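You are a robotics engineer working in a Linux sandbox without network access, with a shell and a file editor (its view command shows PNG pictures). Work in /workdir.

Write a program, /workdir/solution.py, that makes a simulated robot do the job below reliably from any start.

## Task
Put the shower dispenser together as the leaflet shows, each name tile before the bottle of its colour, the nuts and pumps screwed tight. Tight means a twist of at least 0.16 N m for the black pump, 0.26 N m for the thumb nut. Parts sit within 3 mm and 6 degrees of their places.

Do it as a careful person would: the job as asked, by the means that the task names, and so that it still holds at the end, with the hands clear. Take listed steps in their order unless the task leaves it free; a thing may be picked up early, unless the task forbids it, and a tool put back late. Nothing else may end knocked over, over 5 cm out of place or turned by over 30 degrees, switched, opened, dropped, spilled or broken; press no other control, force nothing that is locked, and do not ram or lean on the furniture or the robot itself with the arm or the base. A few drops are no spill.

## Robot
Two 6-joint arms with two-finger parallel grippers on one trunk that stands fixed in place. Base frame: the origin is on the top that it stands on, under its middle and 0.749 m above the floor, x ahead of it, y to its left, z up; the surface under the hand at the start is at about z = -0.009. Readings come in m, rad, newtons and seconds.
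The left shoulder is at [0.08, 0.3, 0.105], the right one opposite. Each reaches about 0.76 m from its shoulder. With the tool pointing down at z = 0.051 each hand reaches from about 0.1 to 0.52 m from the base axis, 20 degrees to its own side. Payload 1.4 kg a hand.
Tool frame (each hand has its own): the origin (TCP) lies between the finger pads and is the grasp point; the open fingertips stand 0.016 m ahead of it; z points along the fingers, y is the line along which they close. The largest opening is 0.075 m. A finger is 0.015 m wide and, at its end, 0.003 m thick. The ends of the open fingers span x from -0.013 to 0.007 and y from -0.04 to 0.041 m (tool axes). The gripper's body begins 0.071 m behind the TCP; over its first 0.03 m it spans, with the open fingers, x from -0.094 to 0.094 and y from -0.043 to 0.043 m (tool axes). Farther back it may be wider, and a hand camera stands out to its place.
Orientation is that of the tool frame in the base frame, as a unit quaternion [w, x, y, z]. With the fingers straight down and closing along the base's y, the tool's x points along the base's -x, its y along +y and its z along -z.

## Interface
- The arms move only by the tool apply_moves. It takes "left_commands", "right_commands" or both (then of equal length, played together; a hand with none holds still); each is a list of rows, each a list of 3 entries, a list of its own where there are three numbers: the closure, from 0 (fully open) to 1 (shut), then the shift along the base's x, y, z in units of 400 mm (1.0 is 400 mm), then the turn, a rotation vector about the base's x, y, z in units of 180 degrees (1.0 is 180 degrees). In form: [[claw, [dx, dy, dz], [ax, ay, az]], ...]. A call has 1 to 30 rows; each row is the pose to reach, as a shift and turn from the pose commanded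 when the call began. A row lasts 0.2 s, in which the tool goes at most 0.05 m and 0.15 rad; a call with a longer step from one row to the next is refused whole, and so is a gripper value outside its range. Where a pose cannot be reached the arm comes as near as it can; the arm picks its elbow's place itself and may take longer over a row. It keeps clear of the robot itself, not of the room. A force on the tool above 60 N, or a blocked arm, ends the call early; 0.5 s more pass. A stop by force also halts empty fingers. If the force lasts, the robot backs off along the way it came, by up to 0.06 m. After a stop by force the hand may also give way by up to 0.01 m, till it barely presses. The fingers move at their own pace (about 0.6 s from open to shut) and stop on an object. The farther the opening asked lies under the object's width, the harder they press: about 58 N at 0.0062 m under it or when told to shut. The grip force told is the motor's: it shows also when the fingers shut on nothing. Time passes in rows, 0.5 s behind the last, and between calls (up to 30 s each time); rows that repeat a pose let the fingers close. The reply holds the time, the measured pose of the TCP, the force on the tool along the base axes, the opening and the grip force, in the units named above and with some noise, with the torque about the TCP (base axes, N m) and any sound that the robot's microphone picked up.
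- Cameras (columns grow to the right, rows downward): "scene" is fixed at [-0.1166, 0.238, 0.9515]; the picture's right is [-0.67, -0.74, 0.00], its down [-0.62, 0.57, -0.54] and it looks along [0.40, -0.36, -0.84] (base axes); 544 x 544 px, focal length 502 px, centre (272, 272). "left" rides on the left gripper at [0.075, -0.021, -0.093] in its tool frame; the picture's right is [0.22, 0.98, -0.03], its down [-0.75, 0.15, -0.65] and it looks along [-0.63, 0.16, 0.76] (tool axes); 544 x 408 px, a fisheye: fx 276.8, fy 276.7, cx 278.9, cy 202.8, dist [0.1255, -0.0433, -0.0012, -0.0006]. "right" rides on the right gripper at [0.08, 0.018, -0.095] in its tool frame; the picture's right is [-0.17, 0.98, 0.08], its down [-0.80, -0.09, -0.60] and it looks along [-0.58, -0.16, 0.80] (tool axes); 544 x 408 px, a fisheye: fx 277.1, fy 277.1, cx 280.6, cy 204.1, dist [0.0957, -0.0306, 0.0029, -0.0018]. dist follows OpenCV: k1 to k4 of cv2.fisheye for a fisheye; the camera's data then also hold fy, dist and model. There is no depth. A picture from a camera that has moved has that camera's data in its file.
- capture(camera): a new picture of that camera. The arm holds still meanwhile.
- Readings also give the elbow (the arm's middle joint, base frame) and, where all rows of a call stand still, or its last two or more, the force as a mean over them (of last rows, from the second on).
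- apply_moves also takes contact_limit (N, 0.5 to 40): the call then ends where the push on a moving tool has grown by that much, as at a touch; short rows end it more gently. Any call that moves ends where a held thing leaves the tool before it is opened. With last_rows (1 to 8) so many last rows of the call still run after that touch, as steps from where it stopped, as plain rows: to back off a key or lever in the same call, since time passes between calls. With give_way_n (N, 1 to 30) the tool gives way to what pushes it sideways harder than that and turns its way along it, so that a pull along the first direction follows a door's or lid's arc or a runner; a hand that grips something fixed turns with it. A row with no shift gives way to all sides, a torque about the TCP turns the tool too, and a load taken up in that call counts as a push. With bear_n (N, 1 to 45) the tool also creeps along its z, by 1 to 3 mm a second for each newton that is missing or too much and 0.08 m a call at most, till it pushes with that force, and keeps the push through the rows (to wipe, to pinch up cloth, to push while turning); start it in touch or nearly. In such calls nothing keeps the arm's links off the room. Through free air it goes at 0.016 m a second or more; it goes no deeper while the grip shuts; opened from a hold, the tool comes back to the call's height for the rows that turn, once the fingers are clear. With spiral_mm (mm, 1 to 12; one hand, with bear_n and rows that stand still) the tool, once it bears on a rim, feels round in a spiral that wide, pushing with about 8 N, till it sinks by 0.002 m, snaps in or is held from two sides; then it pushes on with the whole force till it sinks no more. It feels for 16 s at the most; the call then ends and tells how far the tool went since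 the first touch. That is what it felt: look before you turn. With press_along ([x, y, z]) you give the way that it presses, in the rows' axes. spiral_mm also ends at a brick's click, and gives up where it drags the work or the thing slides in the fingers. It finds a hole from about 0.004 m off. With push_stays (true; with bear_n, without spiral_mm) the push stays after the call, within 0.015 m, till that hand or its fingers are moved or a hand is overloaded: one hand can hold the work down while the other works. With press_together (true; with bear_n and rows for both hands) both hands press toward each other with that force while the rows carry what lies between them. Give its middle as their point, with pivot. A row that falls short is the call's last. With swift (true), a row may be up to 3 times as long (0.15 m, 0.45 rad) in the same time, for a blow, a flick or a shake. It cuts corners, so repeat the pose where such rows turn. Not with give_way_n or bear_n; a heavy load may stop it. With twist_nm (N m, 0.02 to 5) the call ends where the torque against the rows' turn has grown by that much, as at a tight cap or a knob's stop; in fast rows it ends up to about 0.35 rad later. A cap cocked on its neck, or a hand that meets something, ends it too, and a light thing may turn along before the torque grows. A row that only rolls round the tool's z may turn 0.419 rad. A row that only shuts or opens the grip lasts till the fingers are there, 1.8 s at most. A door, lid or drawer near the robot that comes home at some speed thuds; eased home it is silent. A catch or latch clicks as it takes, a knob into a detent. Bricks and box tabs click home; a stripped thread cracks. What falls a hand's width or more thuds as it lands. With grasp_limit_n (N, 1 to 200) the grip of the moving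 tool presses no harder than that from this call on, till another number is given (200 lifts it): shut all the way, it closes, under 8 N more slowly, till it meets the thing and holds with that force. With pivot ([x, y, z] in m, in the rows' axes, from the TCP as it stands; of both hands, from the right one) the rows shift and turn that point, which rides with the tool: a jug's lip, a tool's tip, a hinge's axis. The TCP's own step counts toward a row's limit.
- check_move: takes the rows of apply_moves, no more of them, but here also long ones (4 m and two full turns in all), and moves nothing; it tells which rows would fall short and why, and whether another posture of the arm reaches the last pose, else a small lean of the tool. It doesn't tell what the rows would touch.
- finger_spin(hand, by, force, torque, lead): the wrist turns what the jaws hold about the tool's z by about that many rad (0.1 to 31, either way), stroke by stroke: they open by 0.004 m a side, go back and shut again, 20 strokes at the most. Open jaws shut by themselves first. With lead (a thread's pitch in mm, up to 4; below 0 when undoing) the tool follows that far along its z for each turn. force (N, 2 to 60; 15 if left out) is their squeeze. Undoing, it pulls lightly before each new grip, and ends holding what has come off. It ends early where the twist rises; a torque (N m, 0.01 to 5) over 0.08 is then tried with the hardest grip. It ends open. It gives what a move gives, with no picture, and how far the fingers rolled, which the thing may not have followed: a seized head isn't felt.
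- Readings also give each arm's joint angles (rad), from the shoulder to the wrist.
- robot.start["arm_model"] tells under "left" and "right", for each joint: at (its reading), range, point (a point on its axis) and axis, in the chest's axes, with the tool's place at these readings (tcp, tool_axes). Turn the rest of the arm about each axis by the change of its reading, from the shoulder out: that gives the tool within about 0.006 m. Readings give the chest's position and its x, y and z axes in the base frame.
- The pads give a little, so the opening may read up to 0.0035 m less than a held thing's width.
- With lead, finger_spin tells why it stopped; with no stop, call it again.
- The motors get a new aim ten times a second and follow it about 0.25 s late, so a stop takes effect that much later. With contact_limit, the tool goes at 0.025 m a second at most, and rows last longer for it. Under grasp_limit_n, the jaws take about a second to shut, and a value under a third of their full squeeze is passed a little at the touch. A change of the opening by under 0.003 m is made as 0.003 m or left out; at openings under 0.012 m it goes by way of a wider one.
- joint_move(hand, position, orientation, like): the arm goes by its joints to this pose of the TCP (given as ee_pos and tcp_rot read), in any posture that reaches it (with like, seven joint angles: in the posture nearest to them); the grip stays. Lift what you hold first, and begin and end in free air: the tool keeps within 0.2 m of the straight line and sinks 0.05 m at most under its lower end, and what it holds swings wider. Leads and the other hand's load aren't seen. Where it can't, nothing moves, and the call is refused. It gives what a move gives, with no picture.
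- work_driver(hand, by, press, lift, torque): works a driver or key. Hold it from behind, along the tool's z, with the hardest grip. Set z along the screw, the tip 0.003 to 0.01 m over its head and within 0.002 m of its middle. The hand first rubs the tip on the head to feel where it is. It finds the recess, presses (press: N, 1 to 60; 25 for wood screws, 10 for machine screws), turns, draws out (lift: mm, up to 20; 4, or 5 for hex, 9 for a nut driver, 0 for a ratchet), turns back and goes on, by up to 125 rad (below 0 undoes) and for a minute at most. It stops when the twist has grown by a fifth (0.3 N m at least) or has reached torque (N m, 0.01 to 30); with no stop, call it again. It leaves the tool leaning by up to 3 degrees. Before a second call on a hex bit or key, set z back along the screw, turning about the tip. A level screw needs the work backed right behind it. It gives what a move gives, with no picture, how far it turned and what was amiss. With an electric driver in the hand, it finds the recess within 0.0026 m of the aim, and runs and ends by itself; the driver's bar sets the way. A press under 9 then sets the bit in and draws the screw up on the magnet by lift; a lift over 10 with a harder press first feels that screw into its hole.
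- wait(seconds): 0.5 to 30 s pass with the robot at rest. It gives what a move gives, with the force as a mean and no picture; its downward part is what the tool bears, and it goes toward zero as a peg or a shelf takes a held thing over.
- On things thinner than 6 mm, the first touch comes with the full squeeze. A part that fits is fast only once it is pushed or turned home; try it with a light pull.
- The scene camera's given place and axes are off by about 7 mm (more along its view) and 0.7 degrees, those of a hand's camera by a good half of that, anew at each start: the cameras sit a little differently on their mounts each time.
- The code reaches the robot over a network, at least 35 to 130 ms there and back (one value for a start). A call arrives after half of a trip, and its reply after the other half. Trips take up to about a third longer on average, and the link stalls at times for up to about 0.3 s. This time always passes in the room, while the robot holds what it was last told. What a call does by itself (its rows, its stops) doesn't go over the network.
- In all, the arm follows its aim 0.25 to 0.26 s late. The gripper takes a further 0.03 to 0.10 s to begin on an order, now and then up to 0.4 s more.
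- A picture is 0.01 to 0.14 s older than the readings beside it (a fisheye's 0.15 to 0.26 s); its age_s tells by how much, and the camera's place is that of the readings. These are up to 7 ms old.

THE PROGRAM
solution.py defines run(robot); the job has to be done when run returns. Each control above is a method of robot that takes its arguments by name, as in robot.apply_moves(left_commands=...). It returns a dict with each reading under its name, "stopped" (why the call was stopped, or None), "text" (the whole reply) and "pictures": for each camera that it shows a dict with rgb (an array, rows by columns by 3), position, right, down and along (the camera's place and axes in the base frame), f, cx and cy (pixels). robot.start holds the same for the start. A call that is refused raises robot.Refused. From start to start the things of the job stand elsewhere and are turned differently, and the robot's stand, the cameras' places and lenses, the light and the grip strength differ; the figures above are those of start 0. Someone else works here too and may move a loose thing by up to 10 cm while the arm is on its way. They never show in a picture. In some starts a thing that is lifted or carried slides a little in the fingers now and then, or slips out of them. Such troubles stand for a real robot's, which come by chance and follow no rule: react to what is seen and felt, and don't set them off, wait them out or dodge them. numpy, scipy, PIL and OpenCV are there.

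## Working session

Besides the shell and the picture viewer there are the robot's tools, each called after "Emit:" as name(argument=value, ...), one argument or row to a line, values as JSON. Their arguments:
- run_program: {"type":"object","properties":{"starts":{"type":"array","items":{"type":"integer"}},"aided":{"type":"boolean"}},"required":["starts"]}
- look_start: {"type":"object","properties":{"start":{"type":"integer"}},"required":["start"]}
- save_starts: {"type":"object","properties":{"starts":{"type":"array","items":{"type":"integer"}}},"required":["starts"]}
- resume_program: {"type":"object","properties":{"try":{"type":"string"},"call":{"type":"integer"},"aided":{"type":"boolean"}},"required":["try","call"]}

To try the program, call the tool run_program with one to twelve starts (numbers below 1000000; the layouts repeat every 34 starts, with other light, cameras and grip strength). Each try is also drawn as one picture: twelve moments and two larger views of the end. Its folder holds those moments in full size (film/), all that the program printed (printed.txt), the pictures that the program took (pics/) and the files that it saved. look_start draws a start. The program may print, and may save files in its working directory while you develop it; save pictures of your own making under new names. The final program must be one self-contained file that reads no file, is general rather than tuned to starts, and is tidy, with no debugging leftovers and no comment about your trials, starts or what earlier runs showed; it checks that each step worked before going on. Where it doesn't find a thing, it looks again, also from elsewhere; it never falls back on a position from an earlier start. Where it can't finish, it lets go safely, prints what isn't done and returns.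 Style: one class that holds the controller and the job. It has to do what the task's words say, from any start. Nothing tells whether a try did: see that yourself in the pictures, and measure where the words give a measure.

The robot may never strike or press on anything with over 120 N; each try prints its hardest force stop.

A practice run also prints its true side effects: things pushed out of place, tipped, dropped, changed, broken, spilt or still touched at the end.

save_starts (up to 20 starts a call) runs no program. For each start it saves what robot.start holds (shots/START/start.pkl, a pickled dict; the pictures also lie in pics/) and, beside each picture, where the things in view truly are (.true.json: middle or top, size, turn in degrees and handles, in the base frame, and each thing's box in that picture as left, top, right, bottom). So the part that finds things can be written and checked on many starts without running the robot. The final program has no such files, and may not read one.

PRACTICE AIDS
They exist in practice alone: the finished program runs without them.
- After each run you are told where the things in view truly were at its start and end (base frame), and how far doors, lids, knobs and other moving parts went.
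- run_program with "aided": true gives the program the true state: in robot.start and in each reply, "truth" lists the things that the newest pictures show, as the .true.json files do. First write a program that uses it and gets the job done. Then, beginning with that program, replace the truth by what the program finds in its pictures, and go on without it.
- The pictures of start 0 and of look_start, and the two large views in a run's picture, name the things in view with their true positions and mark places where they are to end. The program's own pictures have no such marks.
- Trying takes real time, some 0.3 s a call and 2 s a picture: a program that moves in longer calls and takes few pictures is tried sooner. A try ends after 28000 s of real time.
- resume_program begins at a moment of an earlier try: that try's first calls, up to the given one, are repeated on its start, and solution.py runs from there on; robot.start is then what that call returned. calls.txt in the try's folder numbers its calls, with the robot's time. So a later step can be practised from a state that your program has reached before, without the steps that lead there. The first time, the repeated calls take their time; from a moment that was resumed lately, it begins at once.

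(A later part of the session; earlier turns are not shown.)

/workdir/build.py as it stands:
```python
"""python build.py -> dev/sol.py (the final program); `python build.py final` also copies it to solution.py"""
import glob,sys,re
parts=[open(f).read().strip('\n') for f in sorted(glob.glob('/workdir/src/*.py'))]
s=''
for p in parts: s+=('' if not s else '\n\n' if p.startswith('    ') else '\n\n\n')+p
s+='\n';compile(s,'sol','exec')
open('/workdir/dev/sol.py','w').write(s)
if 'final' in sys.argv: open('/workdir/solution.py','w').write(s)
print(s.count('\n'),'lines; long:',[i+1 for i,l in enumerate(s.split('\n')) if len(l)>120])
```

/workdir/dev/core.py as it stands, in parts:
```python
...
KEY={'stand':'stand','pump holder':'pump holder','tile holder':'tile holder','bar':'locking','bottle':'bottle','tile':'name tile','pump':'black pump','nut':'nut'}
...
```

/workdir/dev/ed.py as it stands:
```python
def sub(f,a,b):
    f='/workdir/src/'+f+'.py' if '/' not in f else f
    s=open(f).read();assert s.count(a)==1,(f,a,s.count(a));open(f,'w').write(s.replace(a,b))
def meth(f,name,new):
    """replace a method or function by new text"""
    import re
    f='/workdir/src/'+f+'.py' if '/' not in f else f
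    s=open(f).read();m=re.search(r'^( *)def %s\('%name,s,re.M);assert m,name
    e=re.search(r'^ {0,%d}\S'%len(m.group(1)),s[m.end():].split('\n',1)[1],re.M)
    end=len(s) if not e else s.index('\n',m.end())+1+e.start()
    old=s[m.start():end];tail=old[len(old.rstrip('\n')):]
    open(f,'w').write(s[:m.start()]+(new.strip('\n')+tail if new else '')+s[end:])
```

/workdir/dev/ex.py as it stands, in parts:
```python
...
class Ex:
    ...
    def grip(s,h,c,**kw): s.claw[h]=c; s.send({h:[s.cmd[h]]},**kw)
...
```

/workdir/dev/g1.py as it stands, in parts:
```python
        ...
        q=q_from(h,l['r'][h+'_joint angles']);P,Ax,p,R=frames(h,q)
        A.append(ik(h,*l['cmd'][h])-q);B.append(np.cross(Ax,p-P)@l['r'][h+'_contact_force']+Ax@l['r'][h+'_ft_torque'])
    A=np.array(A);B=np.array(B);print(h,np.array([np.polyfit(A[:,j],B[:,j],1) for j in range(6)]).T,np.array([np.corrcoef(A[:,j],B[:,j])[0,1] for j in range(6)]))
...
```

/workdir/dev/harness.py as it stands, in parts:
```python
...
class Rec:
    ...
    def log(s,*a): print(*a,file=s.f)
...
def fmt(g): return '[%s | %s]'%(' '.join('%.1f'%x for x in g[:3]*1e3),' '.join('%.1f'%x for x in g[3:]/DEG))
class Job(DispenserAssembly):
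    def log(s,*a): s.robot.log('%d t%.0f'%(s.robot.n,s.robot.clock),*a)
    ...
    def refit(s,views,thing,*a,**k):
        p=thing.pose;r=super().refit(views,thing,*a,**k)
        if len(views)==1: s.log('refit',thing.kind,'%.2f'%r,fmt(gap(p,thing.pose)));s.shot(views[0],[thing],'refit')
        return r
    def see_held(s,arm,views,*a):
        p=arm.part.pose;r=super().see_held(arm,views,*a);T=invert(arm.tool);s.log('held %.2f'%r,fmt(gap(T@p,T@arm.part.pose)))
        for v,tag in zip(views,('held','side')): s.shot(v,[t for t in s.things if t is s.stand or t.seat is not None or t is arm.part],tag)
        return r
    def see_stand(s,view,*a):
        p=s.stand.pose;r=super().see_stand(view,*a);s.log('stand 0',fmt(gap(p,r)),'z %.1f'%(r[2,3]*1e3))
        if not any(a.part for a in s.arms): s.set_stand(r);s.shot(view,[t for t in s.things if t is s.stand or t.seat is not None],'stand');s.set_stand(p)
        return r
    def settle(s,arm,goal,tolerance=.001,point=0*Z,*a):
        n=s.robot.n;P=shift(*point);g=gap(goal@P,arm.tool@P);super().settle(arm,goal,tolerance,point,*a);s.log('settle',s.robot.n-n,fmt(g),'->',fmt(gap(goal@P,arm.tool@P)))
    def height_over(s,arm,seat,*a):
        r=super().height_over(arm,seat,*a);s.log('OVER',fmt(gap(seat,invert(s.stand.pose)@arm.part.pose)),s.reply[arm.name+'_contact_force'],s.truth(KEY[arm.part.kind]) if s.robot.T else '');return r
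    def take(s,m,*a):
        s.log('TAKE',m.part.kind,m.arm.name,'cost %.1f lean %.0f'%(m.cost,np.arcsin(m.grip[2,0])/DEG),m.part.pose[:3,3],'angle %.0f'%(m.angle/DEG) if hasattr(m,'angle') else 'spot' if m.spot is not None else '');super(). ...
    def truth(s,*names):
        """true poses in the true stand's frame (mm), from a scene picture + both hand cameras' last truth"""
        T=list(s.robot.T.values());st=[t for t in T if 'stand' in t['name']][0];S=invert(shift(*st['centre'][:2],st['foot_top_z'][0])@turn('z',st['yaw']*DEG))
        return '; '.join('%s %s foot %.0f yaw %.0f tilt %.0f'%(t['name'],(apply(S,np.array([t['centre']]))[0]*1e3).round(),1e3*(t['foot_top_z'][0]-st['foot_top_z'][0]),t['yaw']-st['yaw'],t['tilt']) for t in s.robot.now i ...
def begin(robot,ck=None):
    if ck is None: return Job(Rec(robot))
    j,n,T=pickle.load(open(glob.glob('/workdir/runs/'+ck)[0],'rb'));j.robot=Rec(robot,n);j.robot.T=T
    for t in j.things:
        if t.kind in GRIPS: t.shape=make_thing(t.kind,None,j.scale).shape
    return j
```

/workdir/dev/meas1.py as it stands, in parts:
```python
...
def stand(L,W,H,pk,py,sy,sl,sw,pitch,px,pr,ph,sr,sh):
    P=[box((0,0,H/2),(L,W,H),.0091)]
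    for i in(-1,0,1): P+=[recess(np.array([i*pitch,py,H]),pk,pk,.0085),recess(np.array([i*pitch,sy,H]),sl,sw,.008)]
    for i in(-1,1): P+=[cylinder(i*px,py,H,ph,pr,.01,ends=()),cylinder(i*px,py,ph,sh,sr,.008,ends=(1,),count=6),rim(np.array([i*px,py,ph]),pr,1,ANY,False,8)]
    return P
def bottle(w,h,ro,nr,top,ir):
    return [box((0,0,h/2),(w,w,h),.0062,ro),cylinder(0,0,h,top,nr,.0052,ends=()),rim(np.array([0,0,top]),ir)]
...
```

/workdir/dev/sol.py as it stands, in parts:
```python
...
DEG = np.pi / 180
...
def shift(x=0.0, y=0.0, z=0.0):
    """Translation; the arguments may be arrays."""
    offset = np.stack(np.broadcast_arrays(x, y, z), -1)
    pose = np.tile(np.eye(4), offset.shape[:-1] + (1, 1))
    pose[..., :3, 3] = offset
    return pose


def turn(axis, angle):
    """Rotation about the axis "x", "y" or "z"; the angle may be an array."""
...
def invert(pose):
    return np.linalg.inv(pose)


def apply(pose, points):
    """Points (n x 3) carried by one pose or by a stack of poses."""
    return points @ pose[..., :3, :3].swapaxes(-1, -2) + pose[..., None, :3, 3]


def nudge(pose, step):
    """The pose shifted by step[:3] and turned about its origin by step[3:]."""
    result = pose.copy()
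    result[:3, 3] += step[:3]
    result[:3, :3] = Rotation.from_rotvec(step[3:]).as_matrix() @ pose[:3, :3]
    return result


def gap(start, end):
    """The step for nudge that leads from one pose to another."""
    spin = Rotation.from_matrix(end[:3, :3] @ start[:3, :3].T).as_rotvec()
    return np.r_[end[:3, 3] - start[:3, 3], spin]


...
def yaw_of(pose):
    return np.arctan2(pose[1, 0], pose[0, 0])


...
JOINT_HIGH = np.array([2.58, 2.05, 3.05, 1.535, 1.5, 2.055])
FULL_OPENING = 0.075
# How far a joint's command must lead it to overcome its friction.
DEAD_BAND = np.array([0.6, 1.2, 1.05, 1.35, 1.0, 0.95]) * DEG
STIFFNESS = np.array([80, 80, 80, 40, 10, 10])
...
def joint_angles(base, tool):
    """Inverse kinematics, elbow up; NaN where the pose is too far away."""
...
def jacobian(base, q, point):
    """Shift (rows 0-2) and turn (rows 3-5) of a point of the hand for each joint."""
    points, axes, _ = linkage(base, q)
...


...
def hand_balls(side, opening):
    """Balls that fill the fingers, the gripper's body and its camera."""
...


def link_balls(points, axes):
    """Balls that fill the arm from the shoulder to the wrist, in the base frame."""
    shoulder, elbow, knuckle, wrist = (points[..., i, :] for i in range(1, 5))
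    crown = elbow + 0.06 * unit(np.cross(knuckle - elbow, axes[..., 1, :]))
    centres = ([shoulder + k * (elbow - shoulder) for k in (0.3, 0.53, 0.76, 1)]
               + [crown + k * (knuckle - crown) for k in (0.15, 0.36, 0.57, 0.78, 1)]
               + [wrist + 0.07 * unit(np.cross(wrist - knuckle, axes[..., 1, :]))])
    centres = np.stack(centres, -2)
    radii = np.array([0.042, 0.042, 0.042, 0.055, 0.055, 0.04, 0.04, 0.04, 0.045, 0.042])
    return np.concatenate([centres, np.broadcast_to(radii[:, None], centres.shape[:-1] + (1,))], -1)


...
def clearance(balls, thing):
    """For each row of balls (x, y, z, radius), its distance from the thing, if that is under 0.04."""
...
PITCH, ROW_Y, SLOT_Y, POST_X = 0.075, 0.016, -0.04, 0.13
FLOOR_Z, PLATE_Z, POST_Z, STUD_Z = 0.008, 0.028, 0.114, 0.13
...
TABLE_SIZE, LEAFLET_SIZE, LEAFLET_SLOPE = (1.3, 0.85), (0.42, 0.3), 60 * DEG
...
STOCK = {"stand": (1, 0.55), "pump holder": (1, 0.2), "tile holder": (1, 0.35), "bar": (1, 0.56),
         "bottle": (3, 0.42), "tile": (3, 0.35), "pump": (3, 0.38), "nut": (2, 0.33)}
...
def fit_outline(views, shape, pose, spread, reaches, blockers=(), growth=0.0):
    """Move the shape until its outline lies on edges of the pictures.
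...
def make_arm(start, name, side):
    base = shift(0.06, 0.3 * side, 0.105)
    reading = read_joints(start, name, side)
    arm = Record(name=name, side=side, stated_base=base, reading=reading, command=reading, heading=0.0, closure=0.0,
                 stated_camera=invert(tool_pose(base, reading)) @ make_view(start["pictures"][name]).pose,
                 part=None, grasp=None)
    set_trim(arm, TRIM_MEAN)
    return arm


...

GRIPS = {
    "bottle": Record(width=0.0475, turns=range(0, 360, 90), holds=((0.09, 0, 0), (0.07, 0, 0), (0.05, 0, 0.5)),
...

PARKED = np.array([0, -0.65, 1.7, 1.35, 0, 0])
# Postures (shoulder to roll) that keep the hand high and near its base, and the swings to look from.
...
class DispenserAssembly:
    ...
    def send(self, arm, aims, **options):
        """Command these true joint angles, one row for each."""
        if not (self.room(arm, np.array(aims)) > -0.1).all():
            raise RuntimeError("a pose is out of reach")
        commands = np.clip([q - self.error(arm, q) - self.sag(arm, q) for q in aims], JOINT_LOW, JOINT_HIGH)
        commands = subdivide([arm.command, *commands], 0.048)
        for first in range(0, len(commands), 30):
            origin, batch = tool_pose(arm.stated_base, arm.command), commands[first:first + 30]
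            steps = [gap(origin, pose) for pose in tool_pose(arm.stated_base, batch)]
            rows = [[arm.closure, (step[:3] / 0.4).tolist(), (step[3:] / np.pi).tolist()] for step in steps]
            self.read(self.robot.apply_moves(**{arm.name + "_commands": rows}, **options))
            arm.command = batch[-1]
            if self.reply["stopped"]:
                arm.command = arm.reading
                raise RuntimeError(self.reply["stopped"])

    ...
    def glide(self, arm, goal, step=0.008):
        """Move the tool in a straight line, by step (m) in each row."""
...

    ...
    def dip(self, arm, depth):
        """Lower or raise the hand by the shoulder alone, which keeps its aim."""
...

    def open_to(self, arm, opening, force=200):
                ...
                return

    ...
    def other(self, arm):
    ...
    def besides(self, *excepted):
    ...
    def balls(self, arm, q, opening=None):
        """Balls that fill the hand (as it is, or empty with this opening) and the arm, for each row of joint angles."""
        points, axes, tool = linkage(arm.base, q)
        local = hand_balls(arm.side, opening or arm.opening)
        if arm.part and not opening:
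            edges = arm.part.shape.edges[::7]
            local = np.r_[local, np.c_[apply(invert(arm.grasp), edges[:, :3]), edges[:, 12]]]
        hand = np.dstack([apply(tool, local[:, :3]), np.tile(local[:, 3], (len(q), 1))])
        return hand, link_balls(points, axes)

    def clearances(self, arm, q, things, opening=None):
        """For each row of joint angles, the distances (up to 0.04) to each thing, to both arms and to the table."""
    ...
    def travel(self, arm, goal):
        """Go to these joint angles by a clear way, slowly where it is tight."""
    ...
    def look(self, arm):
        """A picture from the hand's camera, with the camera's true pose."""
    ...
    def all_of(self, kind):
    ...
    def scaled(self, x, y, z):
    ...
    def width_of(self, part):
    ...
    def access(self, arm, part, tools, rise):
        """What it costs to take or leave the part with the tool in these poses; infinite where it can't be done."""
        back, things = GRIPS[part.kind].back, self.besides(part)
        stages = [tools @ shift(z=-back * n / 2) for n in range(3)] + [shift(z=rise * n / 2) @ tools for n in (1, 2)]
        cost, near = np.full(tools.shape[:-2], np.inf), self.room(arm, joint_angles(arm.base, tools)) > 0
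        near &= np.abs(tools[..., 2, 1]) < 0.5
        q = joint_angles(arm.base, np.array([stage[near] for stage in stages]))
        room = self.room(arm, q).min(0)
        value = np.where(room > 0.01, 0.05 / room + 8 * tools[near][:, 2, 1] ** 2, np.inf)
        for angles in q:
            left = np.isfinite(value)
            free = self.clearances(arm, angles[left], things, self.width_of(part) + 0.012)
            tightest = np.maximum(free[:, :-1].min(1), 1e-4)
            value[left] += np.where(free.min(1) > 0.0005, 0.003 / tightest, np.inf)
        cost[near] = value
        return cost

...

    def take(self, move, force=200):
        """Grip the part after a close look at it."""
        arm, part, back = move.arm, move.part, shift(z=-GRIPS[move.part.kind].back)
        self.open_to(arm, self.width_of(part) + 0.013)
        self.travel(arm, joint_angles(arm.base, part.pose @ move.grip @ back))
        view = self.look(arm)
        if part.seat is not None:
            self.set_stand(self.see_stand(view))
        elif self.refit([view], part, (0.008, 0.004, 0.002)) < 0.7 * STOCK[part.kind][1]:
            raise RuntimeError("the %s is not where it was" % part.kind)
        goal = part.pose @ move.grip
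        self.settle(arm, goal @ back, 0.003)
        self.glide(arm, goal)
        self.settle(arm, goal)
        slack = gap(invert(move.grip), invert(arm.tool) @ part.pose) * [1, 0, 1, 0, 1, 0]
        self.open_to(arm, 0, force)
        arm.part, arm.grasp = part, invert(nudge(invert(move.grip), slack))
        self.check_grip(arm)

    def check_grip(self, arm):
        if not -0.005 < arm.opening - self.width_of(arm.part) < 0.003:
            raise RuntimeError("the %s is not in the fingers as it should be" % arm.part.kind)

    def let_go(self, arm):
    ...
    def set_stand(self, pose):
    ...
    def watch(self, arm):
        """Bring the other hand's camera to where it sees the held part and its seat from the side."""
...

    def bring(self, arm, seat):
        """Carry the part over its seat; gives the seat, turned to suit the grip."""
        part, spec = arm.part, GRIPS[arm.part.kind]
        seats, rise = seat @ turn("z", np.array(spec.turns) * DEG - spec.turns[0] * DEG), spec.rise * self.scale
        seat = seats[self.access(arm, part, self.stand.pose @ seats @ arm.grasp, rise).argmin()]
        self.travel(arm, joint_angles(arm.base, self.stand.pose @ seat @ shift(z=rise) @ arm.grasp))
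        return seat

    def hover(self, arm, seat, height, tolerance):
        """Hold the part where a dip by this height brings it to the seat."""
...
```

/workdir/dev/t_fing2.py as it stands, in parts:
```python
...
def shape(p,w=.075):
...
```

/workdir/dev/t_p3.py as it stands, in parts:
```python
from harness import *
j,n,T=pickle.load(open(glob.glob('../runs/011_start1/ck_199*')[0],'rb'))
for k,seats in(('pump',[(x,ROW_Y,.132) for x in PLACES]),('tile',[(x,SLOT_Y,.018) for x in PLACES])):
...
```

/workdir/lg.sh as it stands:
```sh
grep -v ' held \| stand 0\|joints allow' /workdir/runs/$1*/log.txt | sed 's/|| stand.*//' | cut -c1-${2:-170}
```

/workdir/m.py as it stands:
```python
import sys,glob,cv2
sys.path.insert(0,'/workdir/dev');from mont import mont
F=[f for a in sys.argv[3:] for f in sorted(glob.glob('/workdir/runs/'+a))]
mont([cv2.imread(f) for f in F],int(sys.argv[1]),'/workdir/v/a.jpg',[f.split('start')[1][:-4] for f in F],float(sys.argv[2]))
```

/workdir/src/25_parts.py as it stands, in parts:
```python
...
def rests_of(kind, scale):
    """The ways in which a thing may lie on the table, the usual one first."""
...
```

```bash
cd /workdir/dev && cat > ../src/45_grips.py <<'E'
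# ---------------------------------------------------------------- grips
# turns: the ways round its axis (deg) in which the part is the same to the fingers.
# holds: the height of the point held, the part's width there, how far out on the fingers it lies, and its cost.
# leans: of the tool against the part's axis (deg), the best one first; above zero the camera is on top.
# back: how far the open hand stands off. lever: how far from its axis the part has to fit.
# mouths: where it may stick on the way down: the height over its seat, its play, and how widely it may be rubbed.

GRIPS = {
    "bottle": Record(turns=range(0, 360, 90), holds=((0.09, 0.0475, 0, 0), (0.07, 0.0475, 0, 0), (0.05, 0.0475, 0, 0.5)),
                     leans=(0, -85, -70, -55, -40, -30, -20, -10, 15, 30, 45, 60, 80),
                     back=0.055, weight=2.0, lever=0.024, mouths=((0.02, 0.001, 0.005),)),
    "bar": Record(turns=(0, 180), holds=((0.006, 0.038, 0.008, 0), (0.006, 0.038, 0.0115, 2)),
                  leans=(0, -40, -30, -20, -10, 10, 20, 30, 40),
                  back=0.035, weight=1.5, lever=0.09, mouths=((0.026, 0.001, 0.005), (0.016, 0.001, 0.006))),
    "nut": Record(turns=range(0, 360, 15), holds=((0.0105, 0.026, 0.008, 0), (0.0125, 0.026, 0.008, 0.5)),
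                  leans=(0, -50, -40, -30, -20, -10, 10, 20, 35, 50),
                  back=0.035, weight=0.3, lever=0.004, mouths=((0.0034, 0.001, 0.0045),)),
    "pump": Record(turns=range(0, 360, 12),
                   holds=((0.011, 0.031, 0.007, 0), (0.014, 0.031, 0.01, 0.7), (0.04, 0.02, 0.009, 8),
                          (-0.03, 0.0044, 0.008, 4), (-0.07, 0.0044, 0.008, 5)),
                   leans=(-60, -130, -115, -100, -84, -72, -48, -36, 36, 48, 60, 72, 84, 100, 115, 130),
                   back=0.04, weight=0.2, lever=0.004, mouths=((0.095, 0.005, 0), (0.01, 0.002, 0.009))),
    "tile": Record(turns=(90, 270),
                   holds=((0.026, 0.046, 0.007, 0), (0.03, 0.046, 0.009, 0.5), (0.027, 0.046, 0.0138, 2)),
                   leans=(-35, -85, -75, -60, -45, -25, -15, 0, 15, 35, 45, 55, 70, 85),
                   back=0.035, weight=0.1, lever=0.03, mouths=((0.012, 0.0008, 0.004),)),
}


def grips_of(part, scale):
    """The ways (hold and lean x turn) to hold the part: the tool's poses in its frame, the widths and the costs."""
    spec = GRIPS[part.kind]
    ways = np.array([(*hold, lean * DEG) for hold in spec.holds for lean in spec.leans])
    height, width, out, cost, lean = ways.T[..., None]
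    poses = (shift(z=height * scale) @ turn("z", np.array(spec.turns) * DEG) @ turn("y", np.pi + lean)
             @ shift(0.002, 0, -out))
    free = [clearance(carry(part.pose @ row, hand_balls(0, size * scale + SPARE)), part) > 0.003
            for row, size in zip(poses, width.flat)]
    out_of_sight = 60 * np.maximum(-height * np.sin(lean) - 0.025, 0)
    costs = np.where(free, cost + out_of_sight + (np.abs(lean) - np.abs(lean[0])) ** 2, np.inf)
    return poses, np.broadcast_to(width * scale, costs.shape), costs


def rise_of(part, scale):
    """How far over its seat the part is lined up."""
    return GRIPS[part.kind].mouths[0][0] * scale + 0.011
E
python - <<'E'
from ed import *
sub('10_arm','FULL_OPENING = 0.075\n','# The widest opening of the fingers, and by how much they open wider than what they take.\nFULL_OPENING, SPARE = 0.075, 0.012\n')
sub('10_arm','def link_balls(','''def carry(poses, balls):
    """The balls, once for each pose."""
    return np.dstack([apply(poses, balls[:, :3]), np.tile(balls[:, 3], (len(poses), 1))])


def link_balls(''')
sub('55_paths','''        hand = np.dstack([apply(tool, local[:, :3]), np.tile(local[:, 3], (len(q), 1))])
        return hand, link_balls(points, axes)''','''        return carry(tool, local), link_balls(points, axes)''')
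E
cat > ../src/65_planning.py <<'E'
    # ------------------------------------------------------------ planning

    def access(self, arm, part, tools, widths, rise):
        """What it costs to take or leave the part with the tool in these poses; infinite where it can't be done."""
        back, things, cost = GRIPS[part.kind].back, self.besides(part), np.full(tools.shape[:-2], np.inf)
        for width in np.unique(widths):
            chosen = (widths == width) & (np.abs(tools[..., 2, 1]) < 0.7) & (tools[..., 2, 2] < 0)
            chosen[chosen] = self.room(arm, joint_angles(arm.base, tools[chosen])) > 0
            poses = tools[chosen]
            stages = [poses @ shift(z=-back * n / 2) for n in range(3)] + [shift(z=rise / n) @ poses for n in (1, 2)]
            q = joint_angles(arm.base, np.array(stages))
            room = self.room(arm, q).min(0)
            value = np.where(room > 0.01, 0.05 / room + 8 * poses[:, 2, 1] ** 2, np.inf)
            for angles in q:
                left = np.isfinite(value)
                free = self.clearances(arm, angles[left], things, width + SPARE)
                tightest = np.maximum(free[:, :-1].min(1), 1e-4)
                value[left] += np.where(free.min(1) > 0.0005, 0.003 / tightest, np.inf)
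            cost[chosen] = value
        return cost

    def plan_stroke(self, part):
        """The grip from which a seated part can be turned farthest, and how far that is."""
        grips, widths, liking = grips_of(part, self.scale)
        costs = np.array([self.access(arm, part, part.pose @ grips, widths, 0) for arm in self.arms])
        onward = np.array([np.roll(costs, n, -1) for n in range(costs.shape[-1] // 2 + 1)])
        angles = np.linspace(0, np.pi, len(onward))[1:]
        costs = np.maximum.accumulate(onward)[1:] + liking + 8 / angles[:, None, None, None]
        steps, arm, way, around = np.unravel_index(costs.argmin(), costs.shape)
        return Record(cost=costs.min(), part=part, arm=self.arms[arm], grip=grips[way, around], width=widths[way, 0],
                      angle=angles[steps])

    def free_spots(self, part):
        """Poses on the bare table in which the part may be put down for a while."""
        x, y, yaw = self.random.uniform((0.1, -0.5, 0), (0.5, 0.5, 2 * np.pi), (600, 3)).T
        rests = rests_of(part.kind, self.scale)
        poses = shift(x, y * np.abs(2 * y)) @ turn("z", yaw) @ rests[-1 if part.kind in ("bar", "tile") else 0]
        if part.kind == "pump":
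            poses = poses @ turn("z", -np.arctan2(part.pose[2, 1], part.pose[2, 0]))
        points = part.shape.edges[::7, :3]
        balls = carry(poses, np.c_[points, np.full(len(points), 0.02)])
        inside = np.abs(apply(invert(self.table.pose), poses[:, :3, 3])[:, :2]) < np.array(TABLE_SIZE) / 2 - 0.1
        return poses[np.all([clearance(balls, thing) > 0 for thing in self.besides(part)], 0) & inside.all(1)][:90]

    def plan(self, part, seat):
        """The best next move for a part: to its seat, or to a spot from which it can be taken better."""
        grips, widths, liking = grips_of(part, self.scale)
        take, leave = (np.array([self.access(arm, part, pose @ grips, widths, rise) for arm in self.arms])
                       for pose, rise in ((part.pose, LIFT), (self.stand.pose @ seat, rise_of(part, self.scale))))
        leave = np.broadcast_to(leave.min(-1, keepdims=True), leave.shape)[None]
        take, places = take + liking, [None]
        if (take + leave).min() > 6 and np.isfinite(take).any():
            spots = self.free_spots(part)
            places.extend(spots)
            useful = (liking < liking.min() + 0.3) | (take.min(0) < take.min() + 2) | (liking.size < 200)
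            visit = np.full((len(spots), *take.shape), np.inf)
            for n, arm in enumerate(self.arms):
                visit[:, n, useful] = self.access(arm, part, spots[:, None] @ grips[useful], widths[useful], LIFT)
            for _ in range(2):
                onward = (visit + liking + leave.min(0)).min((1, 2, 3), keepdims=True)
                leave = np.r_[leave[:1], visit + onward + 2]
        costs = take + leave
        place, arm, way, around = np.unravel_index(costs.argmin(), costs.shape)
        return Record(cost=costs.min(), part=part, arm=self.arms[arm], grip=grips[way, around], width=widths[way, 0],
                      spot=places[place])
E
python - <<'E'
from ed import *
sub('45_grips','GRIPS = {','LIFT = 0.025\nGRIPS = {')
meth('70_handling','take','''
    def take(self, move, force=200):
        """Grip the part after a close look at it."""
        arm, part, back = move.arm, move.part, shift(z=-GRIPS[move.part.kind].back)
        if np.isinf(move.cost):
            raise RuntimeError("the %s is out of reach" % part.kind)
        self.open_to(arm, move.width + SPARE)
        self.travel(arm, joint_angles(arm.base, part.pose @ move.grip @ back))
        view = self.look(arm)
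        if part.seat is not None:
            self.set_stand(self.see_stand(view))
        elif self.refit([view], part, (0.008, 0.004, 0.002)) < 0.7 * STOCK[part.kind][1]:
            raise RuntimeError("the %s is not where it was" % part.kind)
        goal = part.pose @ move.grip
        self.settle(arm, goal @ back, 0.003)
        self.glide(arm, goal)
        self.settle(arm, goal)
        slack = gap(invert(move.grip), invert(arm.tool) @ part.pose) * [1, 0, 1, 0, 1, 0]
        self.open_to(arm, 0, force)
        arm.part, arm.width, arm.grasp = part, move.width, invert(nudge(invert(move.grip), slack))
        self.check_grip(arm)
''')
sub('70_handling','arm.opening - self.width_of(arm.part)','arm.opening - arm.width')
sub('70_handling','self.width_of(part) + 0.012','arm.width + SPARE')
sub('35_calibration','part=None, grasp=None)','part=None, grasp=None, width=0.0)')
meth('70_handling','see_held','''
    def see_held(self, arm, views, tries):
        """Correct the held part's pose in the fingers; with more tries it is found even if it has slid."""
        part, axes, best = arm.part, arm.tool[:3, :3], Record(pose=arm.part.pose, share=-1)
        steps = np.kron(np.eye(2), axes)
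        steps[:3, 3:] = np.cross(axes.T, part.pose[:3, 3] - arm.tool[:3, 3]).T
        spread = steps * [0.001, 0.0005, 0.001, 0.01, 0.02, 0.012]
        for n in range(tries):
            slide = spread @ (self.random.normal(0, 3.5, 6) * (self.random.random(6) < 0.4)) * (n > 0)
            fit = fit_outline(views, part.shape, nudge(best.pose, slide), spread, (0.004, 0.002, 0.001),
                              self.besides(part))
            if fit.share > best.share + 0.02:
                best = fit
        part.pose, arm.grasp = best.pose, invert(best.pose) @ arm.tool
        return best.share
''')
meth('70_handling','height_over','''
    def sight(self, arm, seat, tries=1):
        """Look at the held part and the stand together. A pump takes both cameras."""
        mark, views = None, [self.look(arm)]
        self.check_grip(arm)
        if arm.part.kind == "pump":
            mark = min(self.all_of("bottle"), key=lambda bottle: abs(bottle.seat[0, 3] - seat[0, 3]))
            views.append(self.look(self.other(arm)))
        self.set_stand(self.see_stand(views[0], mark))
        for view in views[1:]:
            view.pose = self.stand.pose @ invert(self.see_stand(view, mark)) @ view.pose
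        self.see_held(arm, views, tries)

    def height_over(self, arm, seat):
        return (invert(self.stand.pose @ seat) @ arm.part.pose)[2, 3]
''')
meth('70_handling','bring','''
    def bring(self, arm, seat):
        """Carry the part over its seat; gives the seat, turned to suit the grip."""
        turns, rise = np.array(GRIPS[arm.part.kind].turns) * DEG, rise_of(arm.part, self.scale)
        seats = seat @ turn("z", turns - turns[0])
        seat = seats[self.access(arm, arm.part, self.stand.pose @ seats @ arm.grasp, arm.width, rise).argmin()]
        self.travel(arm, joint_angles(arm.base, self.stand.pose @ seat @ shift(z=rise) @ arm.grasp))
        return seat
''')
meth('70_handling','enter','''
    def rub(self, arm, radius):
        """Slide the held part once round a circle while pressing it down lightly."""
        angles = np.linspace(0, 2 * np.pi, 13) + self.random.uniform(0, 2 * np.pi)
        aims = joint_angles(arm.base, shift(radius * np.cos(angles), radius * np.sin(angles)) @ arm.tool)
        aims = np.array([*aims, arm.q, arm.q])
        lead = 0.8 * DEAD_BAND * np.tanh(np.diff([arm.q, *aims], axis=0) / 0.0007)
        self.send(arm, aims + lead - RUB_FORCE * jacobian(arm.base, arm.q, arm.part.pose[:3, 3])[2] / STIFFNESS)

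    def sink(self, arm, seat, height, widest):
        """Rub the part in growing circles until it is under this height over its seat, and say whether it is."""
        for radius in np.arange(0.003, widest + 1e-4, 0.00075):
            if self.height_over(arm, seat) > height:
                self.rub(arm, radius)
        return self.height_over(arm, seat) <= height

    def lower(self, arm, seat, height):
        """Lower the part bit by bit to this height over its seat, as long as it follows."""
        before = np.inf
        while height + 0.001 < self.height_over(arm, seat) < before - 0.002:
            before = self.height_over(arm, seat)
            self.glide(arm, self.stand.pose @ seat @ shift(z=max(before - 0.016, height)) @ arm.grasp, 0.005)

    def insert(self, arm, seat, doubt):
        """Aim the part by sight and work it down into its seat; says whether it got there."""
        self.sight(arm, seat, 20)
        for n, (mouth, play, widest) in enumerate(GRIPS[arm.part.kind].mouths):
            mouth *= self.scale
            aim = seat @ shift(*self.random.normal(size=2) * doubt * play, mouth)
            if n:
                self.lower(arm, seat, mouth + 0.005)
                if self.height_over(arm, seat) > mouth + 0.015:
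                    return False
            else:
                self.hover(arm, aim, 0.006, 0.001)
                self.sight(arm, seat)
            if self.height_over(arm, seat) > mouth:
                self.hover(arm, aim, 0.004, play / 2 + 0.001 * n)
                self.dip(arm, self.height_over(arm, seat) - mouth + 0.008)
            if not self.sink(arm, seat, max(mouth - 0.004, mouth / 2), widest):
                return False
        self.lower(arm, seat, -0.003)
        return self.sink(arm, seat, 0.004, 0.005)
''')
sub('50_motion','PARKED = np','RUB_FORCE = 2.5\nPARKED = np')
meth('/workdir/dev/harness.py','height_over','''
    def over(s,arm,seat,tag,fresh=True):
        if fresh and s.robot.T: s.look(arm)
        s.log(tag,fmt(gap(seat,invert(s.stand.pose)@arm.part.pose)),s.reply[arm.name+'_contact_force'],s.truth(KEY[arm.part.kind]) if s.robot.T else '')
    def sight(s,arm,seat,*a):
        super().sight(arm,seat,*a);s.over(arm,seat,'OVER',False)
    def sink(s,arm,seat,*a):
        s.over(arm,seat,'touch');n=s.robot.n;r=super().sink(arm,seat,*a)
        if s.robot.n>n: s.over(arm,seat,'rubbed %d %s'%(s.robot.n-n,r))
        return r
''')
sub('/workdir/dev/harness.py','s.width_of(m.part)','m.width')
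E
cat > exp.py <<'E'
from harness import *
def put(j,part,seat):
    m=j.plan(part,seat);a=m.arm
    j.take(m);j.glide(a,shift(z=.025)@a.tool);seat=j.bring(a,seat)
    if part.kind=='pump': j.watch(a)
    for k in range(6):
        if j.insert(a,seat,min(k/3,1)): break
        j.glide(a,j.stand.pose@seat@shift(z=rise_of(part,j.scale))@a.grasp)
    else: raise RuntimeError
    j.let_go(a);part.seat=seat;j.set_stand(j.see_stand(j.look(a)));j.log('=====',j.truth(KEY[part.kind]))
def wrench(j,a):
    w=np.r_[j.reply[a.name+'_contact_force'],j.reply[a.name+'_ft_torque']];return '%s'%w
def arc(j,a,S,G,b,e,step=7,**o):
    aims=joint_angles(a.base,S@turn('z',np.linspace(b,e,int(abs(e-b)/step)+2)[1:]*DEG)@G)
    lead=.8*DEAD_BAND*np.tanh(np.diff([joint_angles(a.base,S@turn('z',b*DEG)@G),*aims],axis=0)/(abs(e-b)*DEG/len(aims))/.03)
    j.send(a,aims+lead,**o)
def stroke(j,p,force,parts=1,**o):
    m=j.plan_stroke(p);a=m.arm;j.take(m,force);S=j.stand.pose@p.seat;G=invert(S)@a.tool;A=m.angle/DEG;stop=False
    try:
        for k in range(parts): arc(j,a,S,G,-A*k/parts,-A*(k+1)/parts,**o);j.log('  arc',wrench(j,a),fmt(gap(S,a.tool@invert(G))))
    except RuntimeError as e: j.log('STOP',o,wrench(j,a),fmt(gap(S,a.tool@invert(G))));stop=True
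    p.seat=p.seat@turn('z',yaw_of(invert(S)@a.tool@invert(G)))@shift(z=-m.angle/6.28*(.003 if p.kind=='pump' else .001)*(not stop));j.let_go(a);j.set_stand(j.see_stand(j.look(a)))
    j.log('STROKE z %.1f'%(p.seat[2,3]*1e3),j.truth(KEY[p.kind]).replace('||',''));return stop
E
cd .. && python build.py && cat > solution.py <<'E'
import sys
sys.path.insert(0,'/workdir/dev')
from exp import *
def run(robot):
    j=begin(robot,'011_start1/ck_199*');np.set_printoptions(precision=2);put(j,j.all_of('bar')[0],j.scaled(0,ROW_Y,POST_Z))
    n=max(j.all_of('nut'),key=lambda t:t.pose[0,3]);put(j,n,j.scaled(POST_X,ROW_Y,.1266))
    for i in range(24):
        if stroke(j,n,200,twist_nm=.2): break
    for t in(.2,.3,.4): stroke(j,n,200,twist_nm=t,step=3)
    stroke(j,n,200,8)
    p=j.all_of('pump')[0];put(j,p,j.scaled(PITCH,ROW_Y,.13))
    for i in range(18):
        if stroke(j,p,200,twist_nm=.12): break
    for t in(.12,.2,.3,.4): stroke(j,p,200,twist_nm=t,step=3)
    stroke(j,p,200,6)
E
```

```text
1462 lines; long: [874]
```

Emit:
resume_program(
  try="011_start1",
  call=199,
  aided=true,
)

```text
start 1: the program ran to its end; ended at 1368 s after 578 calls; force stops 0; side effects: dsp pump is still touched; picture: runs/028_start1/film.png
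truly, at the start (base frame, m): orange bottle middle [0.548, 0.301, 0.058], turned 127.0 degrees; orange name tile middle [0.304, 0.329, 0.014], turned 58.0 degrees; cream bottle middle [0.407, -0.017, 0.058], turned 25.0 degrees; cream name tile middle [0.264, 0.264, 0.014], turned 58.0 degrees; teal bottle middle [0.153, 0.199, 0.058], turned 147.0 degrees; teal name tile middle [0.345, 0.393, 0.014], turned 58.0 degrees; locking bar middle [0.145, -0.005, 0.008], turned 84.0 degrees; black pump middle [0.293, -0.344, 0.013], turned -178.0 degrees; black pump middle [0.34, -0.464, 0.013], turned -91.0 degrees; black pump middle [0.187, -0.368, 0.018], turned -75.0 degrees; thumb nut middle [0.152, -0.327, -0.002], turned 18.0 degrees; thumb nut middle [0.539, -0.293, -0.002], turned -42.0 degrees; pump holder middle [0.295, -0.285, 0.041], turned -57.0 degrees; tile holder middle [0.304, 0.329, -0.001], turned -122.0 degrees; dispenser stand middle [0.281, 0.005, 0.057], turned -96.0 degrees; leaflet middle [0.616, -0.016, 0.116], turned -91.0 degrees
truly, at the end (base frame, m): orange bottle middle [0.382, 0.058, 0.066], turned -52.0 degrees; orange name tile middle [0.304, 0.329, 0.014], turned 58.0 degrees; cream bottle middle [0.322, 0.011, 0.066], turned -52.0 degrees; cream name tile middle [0.264, 0.264, 0.014], turned 58.0 degrees; teal bottle middle [0.261, -0.034, 0.066], turned 127.0 degrees; teal name tile middle [0.345, 0.393, 0.014], turned 58.0 degrees; locking bar middle [0.321, 0.012, 0.109], turned 38.0 degrees; black pump middle [0.293, -0.344, 0.013], turned -178.0 degrees; black pump middle [0.255, -0.037, 0.098], turned -55.0 degrees; black pump middle [0.187, -0.368, 0.018], turned -75.0 degrees; thumb nut middle [0.152, -0.327, -0.002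], turned 18.0 degrees; thumb nut middle [0.218, -0.069, 0.12], turned -10.0 degrees; dispenser stand middle [0.313, 0.024, 0.057], turned -142.0 degrees; bar rest middle [0.145, -0.003, -0.002], turned -93.0 degrees; pump holder middle [0.295, -0.285, 0.041], turned -57.0 degrees; tile holder middle [0.304, 0.329, -0.001], turned -122.0 degrees
```

```bash
cd /workdir && ./lg.sh 028 260 | grep -v 'settle\|width' | sed 's/black pump//; s/thumb nut//; s/locking bar//; s/0.057. //' > /tmp/l; head -26 /tmp/l; echo ...; grep -n -m1 STOP /tmp/l; wc -l /tmp/l
```

```text
199 t0 TAKE bar left cost 4.0 lean -20 [ 0.14 -0.    0.01] 
202 t402 refit bar 0.68 [1.0 -0.2 -0.9 | 0.0 0.0 -0.0]
212 t416 OVER [-2.1 -2.0 37.4 | -0.3 0.4 0.3] [-1.7, 2.2, -3.0]  [ -2.  14. 156.] foot 151 yaw 180 tilt 1 
217 t421 OVER [0.3 -0.4 29.1 | 0.1 -0.8 -0.2] [0.7, -0.8, -1.3]  [  0.  15. 147.] foot 142 yaw 179 tilt 1 
220 t424 touch [0.8 0.0 20.1 | -1.0 0.2 -0.1] [-1.1, 1.7, -3.0]  [  0.  15. 138.] foot 134 yaw 180 tilt 0 
222 t426 touch [1.2 0.1 10.0 | -2.2 1.3 -0.1] [-1.2, 1.8, -1.9]  [  1.  16. 128.] foot 121 yaw 180 tilt 2 
225 t430 touch [0.4 0.3 3.6 | 0.2 -0.5 0.0] [1.7, -2.1, 4.4]  [  0.  15. 122.] foot 117 yaw 180 tilt 1 
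228 t433 =====  [  0.  15. 118.] foot 115 yaw 180 tilt 0 
228 t433 TAKE nut right cost 2.1 lean 20 [ 0.53 -0.29 -0.  ] 
232 t444 refit nut 0.75 [0.7 -0.8 -0.2 | 0.0 0.0 -0.2]
240 t456 OVER [-2.8 5.3 12.6 | -0.4 0.5 -0.0] [2.1, 0.3, -1.1]  [129.  21. 149.] foot 141 yaw 85 tilt 1 
242 t458 OVER [-0.2 -0.5 8.5 | 0.4 0.8 4.1] [0.6, 1.4, -0.3]  [131.  15. 145.] foot 137 yaw 89 tilt 0 
245 t461 touch [0.3 -0.0 -0.8 | -1.1 -0.0 5.2] [-2.1, -1.0, 1.8]  [131.  15. 136.] foot 128 yaw 90 tilt 0 
247 t463 touch [-0.1 0.3 -0.4 | -0.5 0.5 -0.1] [0.7, -0.5, 1.9]  [131.  15. 136.] foot 128 yaw 85 tilt 0 
250 t466 =====  [131.  15. 136.] foot 128 yaw 85 tilt 0 
250 t466 TAKE nut right cost 5.7 lean -20 [ 0.28 -0.13  0.13] angle 120
260 t489   arc [-1.8  -3.2  -0.4  -0.03  0.11  0.09] [-0.6 0.5 -0.5 | -0.2 0.6 -119.2]
263 t492 STROKE z 127.6  [131.  15. 136.] foot 128 yaw -34 tilt 0  stand [0.281, 0.005, -96.0
263 t492 TAKE nut right cost 5.8 lean -20 [ 0.28 -0.13  0.13] angle 120
272 t512   arc [-2.3  -4.7   0.4   0.14  0.1   0.08] [0.7 0.9 -0.3 | 0.0 0.1 -118.7]
275 t515 STROKE z 127.2  [131.  15. 135.] foot 128 yaw 206 tilt 0  stand [0.281, 0.005, -96.0
275 t515 TAKE nut right cost 5.8 lean -20 [ 0.28 -0.12  0.13] angle 135
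282 t535   arc [-1.5  -2.1  -0.7  -0.25  0.28  0.13] [-0.1 0.1 -0.7 | -0.1 0.1 -133.5]
285 t538 STROKE z 126.9  [131.  15. 135.] foot 127 yaw 71 tilt 0  stand [0.281, 0.005, -96.0
285 t538 TAKE nut right cost 5.8 lean -20 [ 0.28 -0.13  0.13] angle 135
295 t560   arc [-3.   -4.4   0.6   0.07 -0.01  0.1 ] [-0.9 -0.3 -0.1 | -0.4 0.3 -133.6]
...
72:475 t920 STOP {'twist_nm': 0.2} [-0.9  -0.1  -0.3  -0.05 -0.17 -0.24] [-0.7 -0.3 -0.1 | -0.5 -0.1 -22.3]
150 /tmp/l
```

```bash
cd /workdir && sed -n '62,150p' /tmp/l | grep -v 'TAKE' | sed 's/; the commanded pose is now the measured one//; s/apply_moves//' | cut -c1-190
```

```text
439 t851   arc [-0.3  -2.2   1.1   0.26  0.04  0.11] [1.4 -0.2 -0.4 | 0.5 -0.5 -133.0]
442 t854 STROKE z 121.9  [131.  18. 130.] foot 122 yaw 99 tilt 0  stand [0.28, 0.005, -97.0
450 t874   arc [ 0.7  -0.6   3.5   0.1   0.1   0.06] [1.3 -0.4 -0.3 | 0.3 -0.8 -133.0]
453 t877 STROKE z 121.5  [131.  17. 129.] foot 122 yaw -35 tilt 0  stand [0.28, 0.005, -97.0
463 t900   arc [-1.4   0.7   1.4  -0.11  0.02  0.07] [1.1 -0.2 -0.2 | 0.8 -0.7 -148.7]
466 t903 STROKE z 121.1  [131.  17. 129.] foot 121 yaw 175 tilt 0  stand [0.28, 0.005, -97.0
   #475  stopped in row 6 (right hand): the torque grew by the amount asked
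475 t920 STOP {'twist_nm': 0.2} [-0.9  -0.1  -0.3  -0.05 -0.17 -0.24] [-0.7 -0.3 -0.1 | -0.5 -0.1 -22.3]
478 t923 STROKE z 121.1  [131.  17. 129.] foot 121 yaw 152 tilt 0  stand [0.28, 0.005, -97.0
   #488  stopped in row 4 (right hand): the torque grew by the amount asked
488 t935 STOP {'twist_nm': 0.2, 'step': 3} [-0.5   0.7  -0.1  -0.08  0.14 -0.15] [0.1 0.1 0.0 | -0.0 -0.0 -2.3]
491 t939 STROKE z 121.1  [131.  17. 129.] foot 121 yaw 152 tilt 0  stand [0.28, 0.005, -97.0
   #500  stopped in row 8 (right hand): the torque grew by the amount asked
500 t951 STOP {'twist_nm': 0.3, 'step': 3} [ 0.2  -0.2  -0.9  -0.02  0.21 -0.19] [0.5 3.2 0.2 | 0.5 -0.2 -13.4]
503 t954 STROKE z 121.1  [131.  17. 129.] foot 121 yaw 150 tilt 0  stand [0.28, 0.005, -97.0
   #513  stopped in row 10 (right hand): the torque grew by the amount asked
513 t968 STOP {'twist_nm': 0.4, 'step': 3} [ 0.2  -0.9   0.9   0.25 -0.13  0.04] [0.8 3.9 -0.1 | 0.2 -0.1 -21.3]
516 t972 STROKE z 121.1  [131.  17. 129.] foot 121 yaw 146 tilt 0  stand [0.28, 0.005, -97.0
527 t986   arc [2.5  2.5  1.9  0.   0.   0.58] [0.4 0.3 -0.3 | -0.2 -0.1 -13.9]
528 t987   arc [ 3.3   2.5   3.2  -0.01  0.07  0.46] [1.5 3.0 0.1 | 0.3 -0.0 -34.0]
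529 t988   arc [ 2.3   2.4  -0.3   0.    0.08  0.68] [2.9 3.7 -0.1 | 0.3 -0.4 -50.0]
530 t990   arc [ 2.5   2.9   0.2  -0.01  0.15  0.13] [3.3 1.4 0.1 | 0.1 -0.3 -72.4]
531 t991   arc [ 1.4  -0.3   2.1   0.21  0.06  0.63] [4.1 0.7 0.1 | 0.1 -0.7 -88.1]
532 t992   arc [1.4  0.6  3.3  0.21 0.02 0.18] [3.9 -0.5 -0.2 | 0.0 -0.5 -109.9]
533 t993   arc [ 2.3  -1.1   1.3   0.28  0.    0.58] [3.0 -1.6 -0.6 | -0.0 -1.1 -126.0]
534 t995   arc [-0.2  -1.   -0.3   0.16 -0.01  0.37] [3.2 -2.9 -0.4 | 0.4 -1.5 -147.2]
537 t998 STROKE z 120.7  [131.  16. 129.] foot 121 yaw 132 tilt 0  stand [0.28, 0.005, -97.0
540 t1004 refit pump 0.70 [0.1 0.4 -0.7 | -0.0 0.0 0.1]
552 t1026 OVER [-0.7 -0.2 109.2 | -1.0 1.3 3.2] [0.7, 0.5, -0.2]  [ 73.   8. 221.] foot 154 yaw -13 tilt 1 
560 t1033 OVER [3.4 -0.6 102.0 | -0.1 1.5 3.4] [-1.1, -0.9, 1.0]  [ 77.   8. 214.] foot 147 yaw -13 tilt 1 
562 t1035 touch [-2.3 0.8 88.2 | -0.8 -1.4 3.3] [0.2, 0.4, -0.2]  [ 71.   9. 200.] foot 133 yaw -13 tilt 2 
571 t1048 touch [-1.2 1.1 9.7 | -0.1 -1.1 -0.3] [-2.7, -3.6, 2.7]  [ 72.  10. 122.] foot 55 yaw -17 tilt 1 
573 t1052 rubbed 1 True [0.5 1.3 2.9 | -0.4 -3.1 -0.5] [0.5, 1.2, -1.0]  [ 74.  10. 115.] foot 47 yaw -17 tilt 3 
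575 t1054 touch [0.1 1.0 1.0 | 0.1 -0.3 -0.4] [-0.8, 0.0, 2.0]  [ 73.  10. 112.] foot 46 yaw -17 tilt 0 
578 t1057 =====  [ 74.  10. 112.] foot 46 yaw -17 tilt 0 
589 t1084   arc [-0.6  -4.1  -2.3   0.11  0.11  0.12] [-3.2 2.6 -1.5 | -1.3 0.5 -118.7]
592 t1088 STROKE z 130.3  [ 71.  23. 111.] foot 45 yaw 224 tilt 0  stand [0.28, 0.005, -97.0
602 t1108   arc [-0.5  -4.2  -1.    0.05  0.06  0.06] [-0.3 2.0 -0.5 | -1.1 -0.3 -94.2]
605 t1112 STROKE z 129.5  [ 82.  21. 110.] foot 44 yaw 128 tilt 0  stand [0.28, 0.005, -97.0
616 t1138   arc [ 0.7  -4.8  -0.3   0.11  0.14  0.1 ] [-1.1 1.3 -1.1 | -1.4 -0.0 -130.5]
619 t1141 STROKE z 128.4  [ 75.   9. 109.] foot 43 yaw -3 tilt 0  stand [0.28, 0.005, -97.0
631 t1160   arc [-0.7  -4.5  -0.2   0.11 -0.02  0.05] [1.2 1.4 0.3 | -0.1 0.4 -35.0]
634 t1163 STROKE z 128.1  [ 71.  11. 109.] foot 43 yaw -39 tilt 0  stand [0.28, 0.005, -97.0
646 t1191   arc [-0.9  -4.7  -2.3   0.11  0.02  0.09] [-0.3 0.4 -1.5 | -1.4 -0.4 -130.4]
649 t1194 STROKE z 127.0  [ 75.  24. 108.] foot 42 yaw 190 tilt 0  stand [0.28, 0.005, -97.0
662 t1219   arc [ 1.1  -4.4   0.2   0.1  -0.02  0.05] [0.1 1.6 0.2 | -0.2 0.1 -71.4]
665 t1222 STROKE z 126.4  [ 82.  20. 107.] foot 41 yaw 118 tilt 0  stand [0.28, 0.005, -97.0
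   #676  stopped in row 4 (right hand): the torque grew by the amount asked
676 t1245 STOP {'twist_nm': 0.12} [-3.   -0.3   0.   -0.03 -0.03 -0.1 ] [-0.4 -1.5 -0.2 | 0.4 -0.7 -16.6]
679 t1248 STROKE z 126.4  [ 82.  19. 107.] foot 41 yaw 102 tilt 0  stand [0.28, 0.005, -97.0
   #691  stopped in row 4 (right hand): the torque grew by the amount asked
691 t1264 STOP {'twist_nm': 0.12, 'step': 3} [-5.4   0.2  -0.2  -0.01  0.08 -0.1 ] [0.5 -0.7 -0.3 | 0.2 -0.5 -5.4]
694 t1268 STROKE z 126.4  [ 82.  18. 107.] foot 41 yaw 98 tilt 0  stand [0.28, 0.005, -97.0
   #708  stopped in row 4 (right hand): the torque grew by the amount asked
708 t1286 STOP {'twist_nm': 0.2, 'step': 3} [-3.7   0.3   0.1  -0.03  0.06 -0.11] [-1.2 -0.7 -0.4 | 0.4 -0.4 -6.9]
711 t1289 STROKE z 126.4  [ 83.  17. 107.] foot 41 yaw 92 tilt 0  stand [0.28, 0.005, -97.0
   #727  stopped in row 4 (right hand): the torque grew by the amount asked
727 t1309 STOP {'twist_nm': 0.3, 'step': 3} [-2.7  -0.4   0.9  -0.07  0.04  0.08] [-0.9 -0.1 0.6 | 0.9 -0.7 -7.1]
730 t1312 STROKE z 126.4  [ 83.  17. 107.] foot 41 yaw 88 tilt 0  stand [0.28, 0.005, -97.0
   #744  stopped in row 3 (right hand): the torque grew by the amount asked
744 t1329 STOP {'twist_nm': 0.4, 'step': 3} [-4.8  -5.2   2.6   0.03 -0.14 -0.16] [-0.1 -6.4 6.1 | -0.8 -1.0 -3.4]
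747 t1332 STROKE z 126.4  [ 84.  17. 107.] foot 41 yaw 103 tilt 0  stand [0.281, 0.006, -97.0
769 t1358   arc [ 4.2  -5.3   6.2  -0.16  0.05  0.29] [-0.7 1.7 0.2 | 0.9 -0.5 -16.5]
770 t1359   arc [ 3.4  -4.4   5.   -0.19  0.16  0.84] [-0.1 5.7 0.2 | 1.4 -2.1 -34.0]
771 t1361   arc [ 5.3  -4.8   4.    0.03  0.32  1.3 ] [2.8 7.2 0.3 | 1.0 -3.0 -53.2]
772 t1362   arc [  0.3  -11.2    4.6    0.29   0.99   1.95] [-14.5 14.2 -0.3 | -0.4 0.4 -69.1]
773 t1363   arc [-1.9  -4.2   4.7   0.14  0.92  1.57] [-25.2 30.8 -2.1 | -1.6 4.3 -85.4]
774 t1365   arc [-4.4  -4.1   5.1   0.6   0.53  1.06] [-22.8 43.2 -2.4 | -0.8 8.5 -108.8]
777 t1368 STROKE z 125.4  [ 83.  12. 107.] foot 41 yaw 87 tilt 2  stand [0.313, 0.024, -142.0
```

```bash
cd /workdir
grep -v 'held \|stand 0\|joints allow' runs/028_start1/log.txt | sed -n '/^711 /,$p' | grep 'TAKE\|settle\|width' | cut -c1-150; ls runs/028_start1/o_07*; python m.py 2 0.8 '028_start1/o_071[4-9]*' '028_start1/o_073[3-9]*' '028_start1/o_075*' '028_start1/o_0747*'
```

```text
711 t1289 TAKE pump right cost 5.9 lean -48 [ 0.28 -0.07  0.13] angle 132
714 t1293 settle 0 [-1.4 0.2 -3.8 | -0.3 -0.0 0.9] -> [-1.4 0.2 -3.8 | -0.3 -0.0 0.9]
725 t1306 settle 10 [-1.5 -1.1 -2.5 | -0.6 0.9 1.1] -> [-0.4 -0.2 0.5 | -0.5 0.4 0.7]
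726 t1307 width 30.1 of 31.3
730 t1312 TAKE pump right cost 6.0 lean -48 [ 0.28 -0.08  0.13] angle 120
733 t1315 settle 0 [-2.0 1.7 -0.8 | -0.4 0.6 1.4] -> [-2.0 1.7 -0.8 | -0.4 0.6 1.4]
742 t1326 settle 8 [-1.6 -0.3 -0.7 | -0.2 1.2 0.9] -> [0.2 -0.1 2.4 | 0.4 -0.1 0.1]
743 t1328 width 29.7 of 31.3
747 t1332 TAKE pump right cost 6.2 lean -48 [ 0.28 -0.08  0.13] angle 120
750 t1336 settle 0 [1.5 -0.0 -4.5 | 0.6 1.4 0.9] -> [1.5 -0.0 -4.5 | 0.6 1.4 0.9]
767 t1355 settle 16 [-2.6 7.8 -1.4 | 1.5 1.0 2.6] -> [-1.3 2.5 -2.8 | -1.2 0.5 0.9]
768 t1357 width 30.6 of 31.3
runs/028_start1/o_0711_stand.jpg
runs/028_start1/o_0714_stand.jpg
runs/028_start1/o_0730_stand.jpg
runs/028_start1/o_0733_stand.jpg
runs/028_start1/o_0747_stand.jpg
runs/028_start1/o_0750_stand.jpg
runs/028_start1/o_0777_stand.jpg
```

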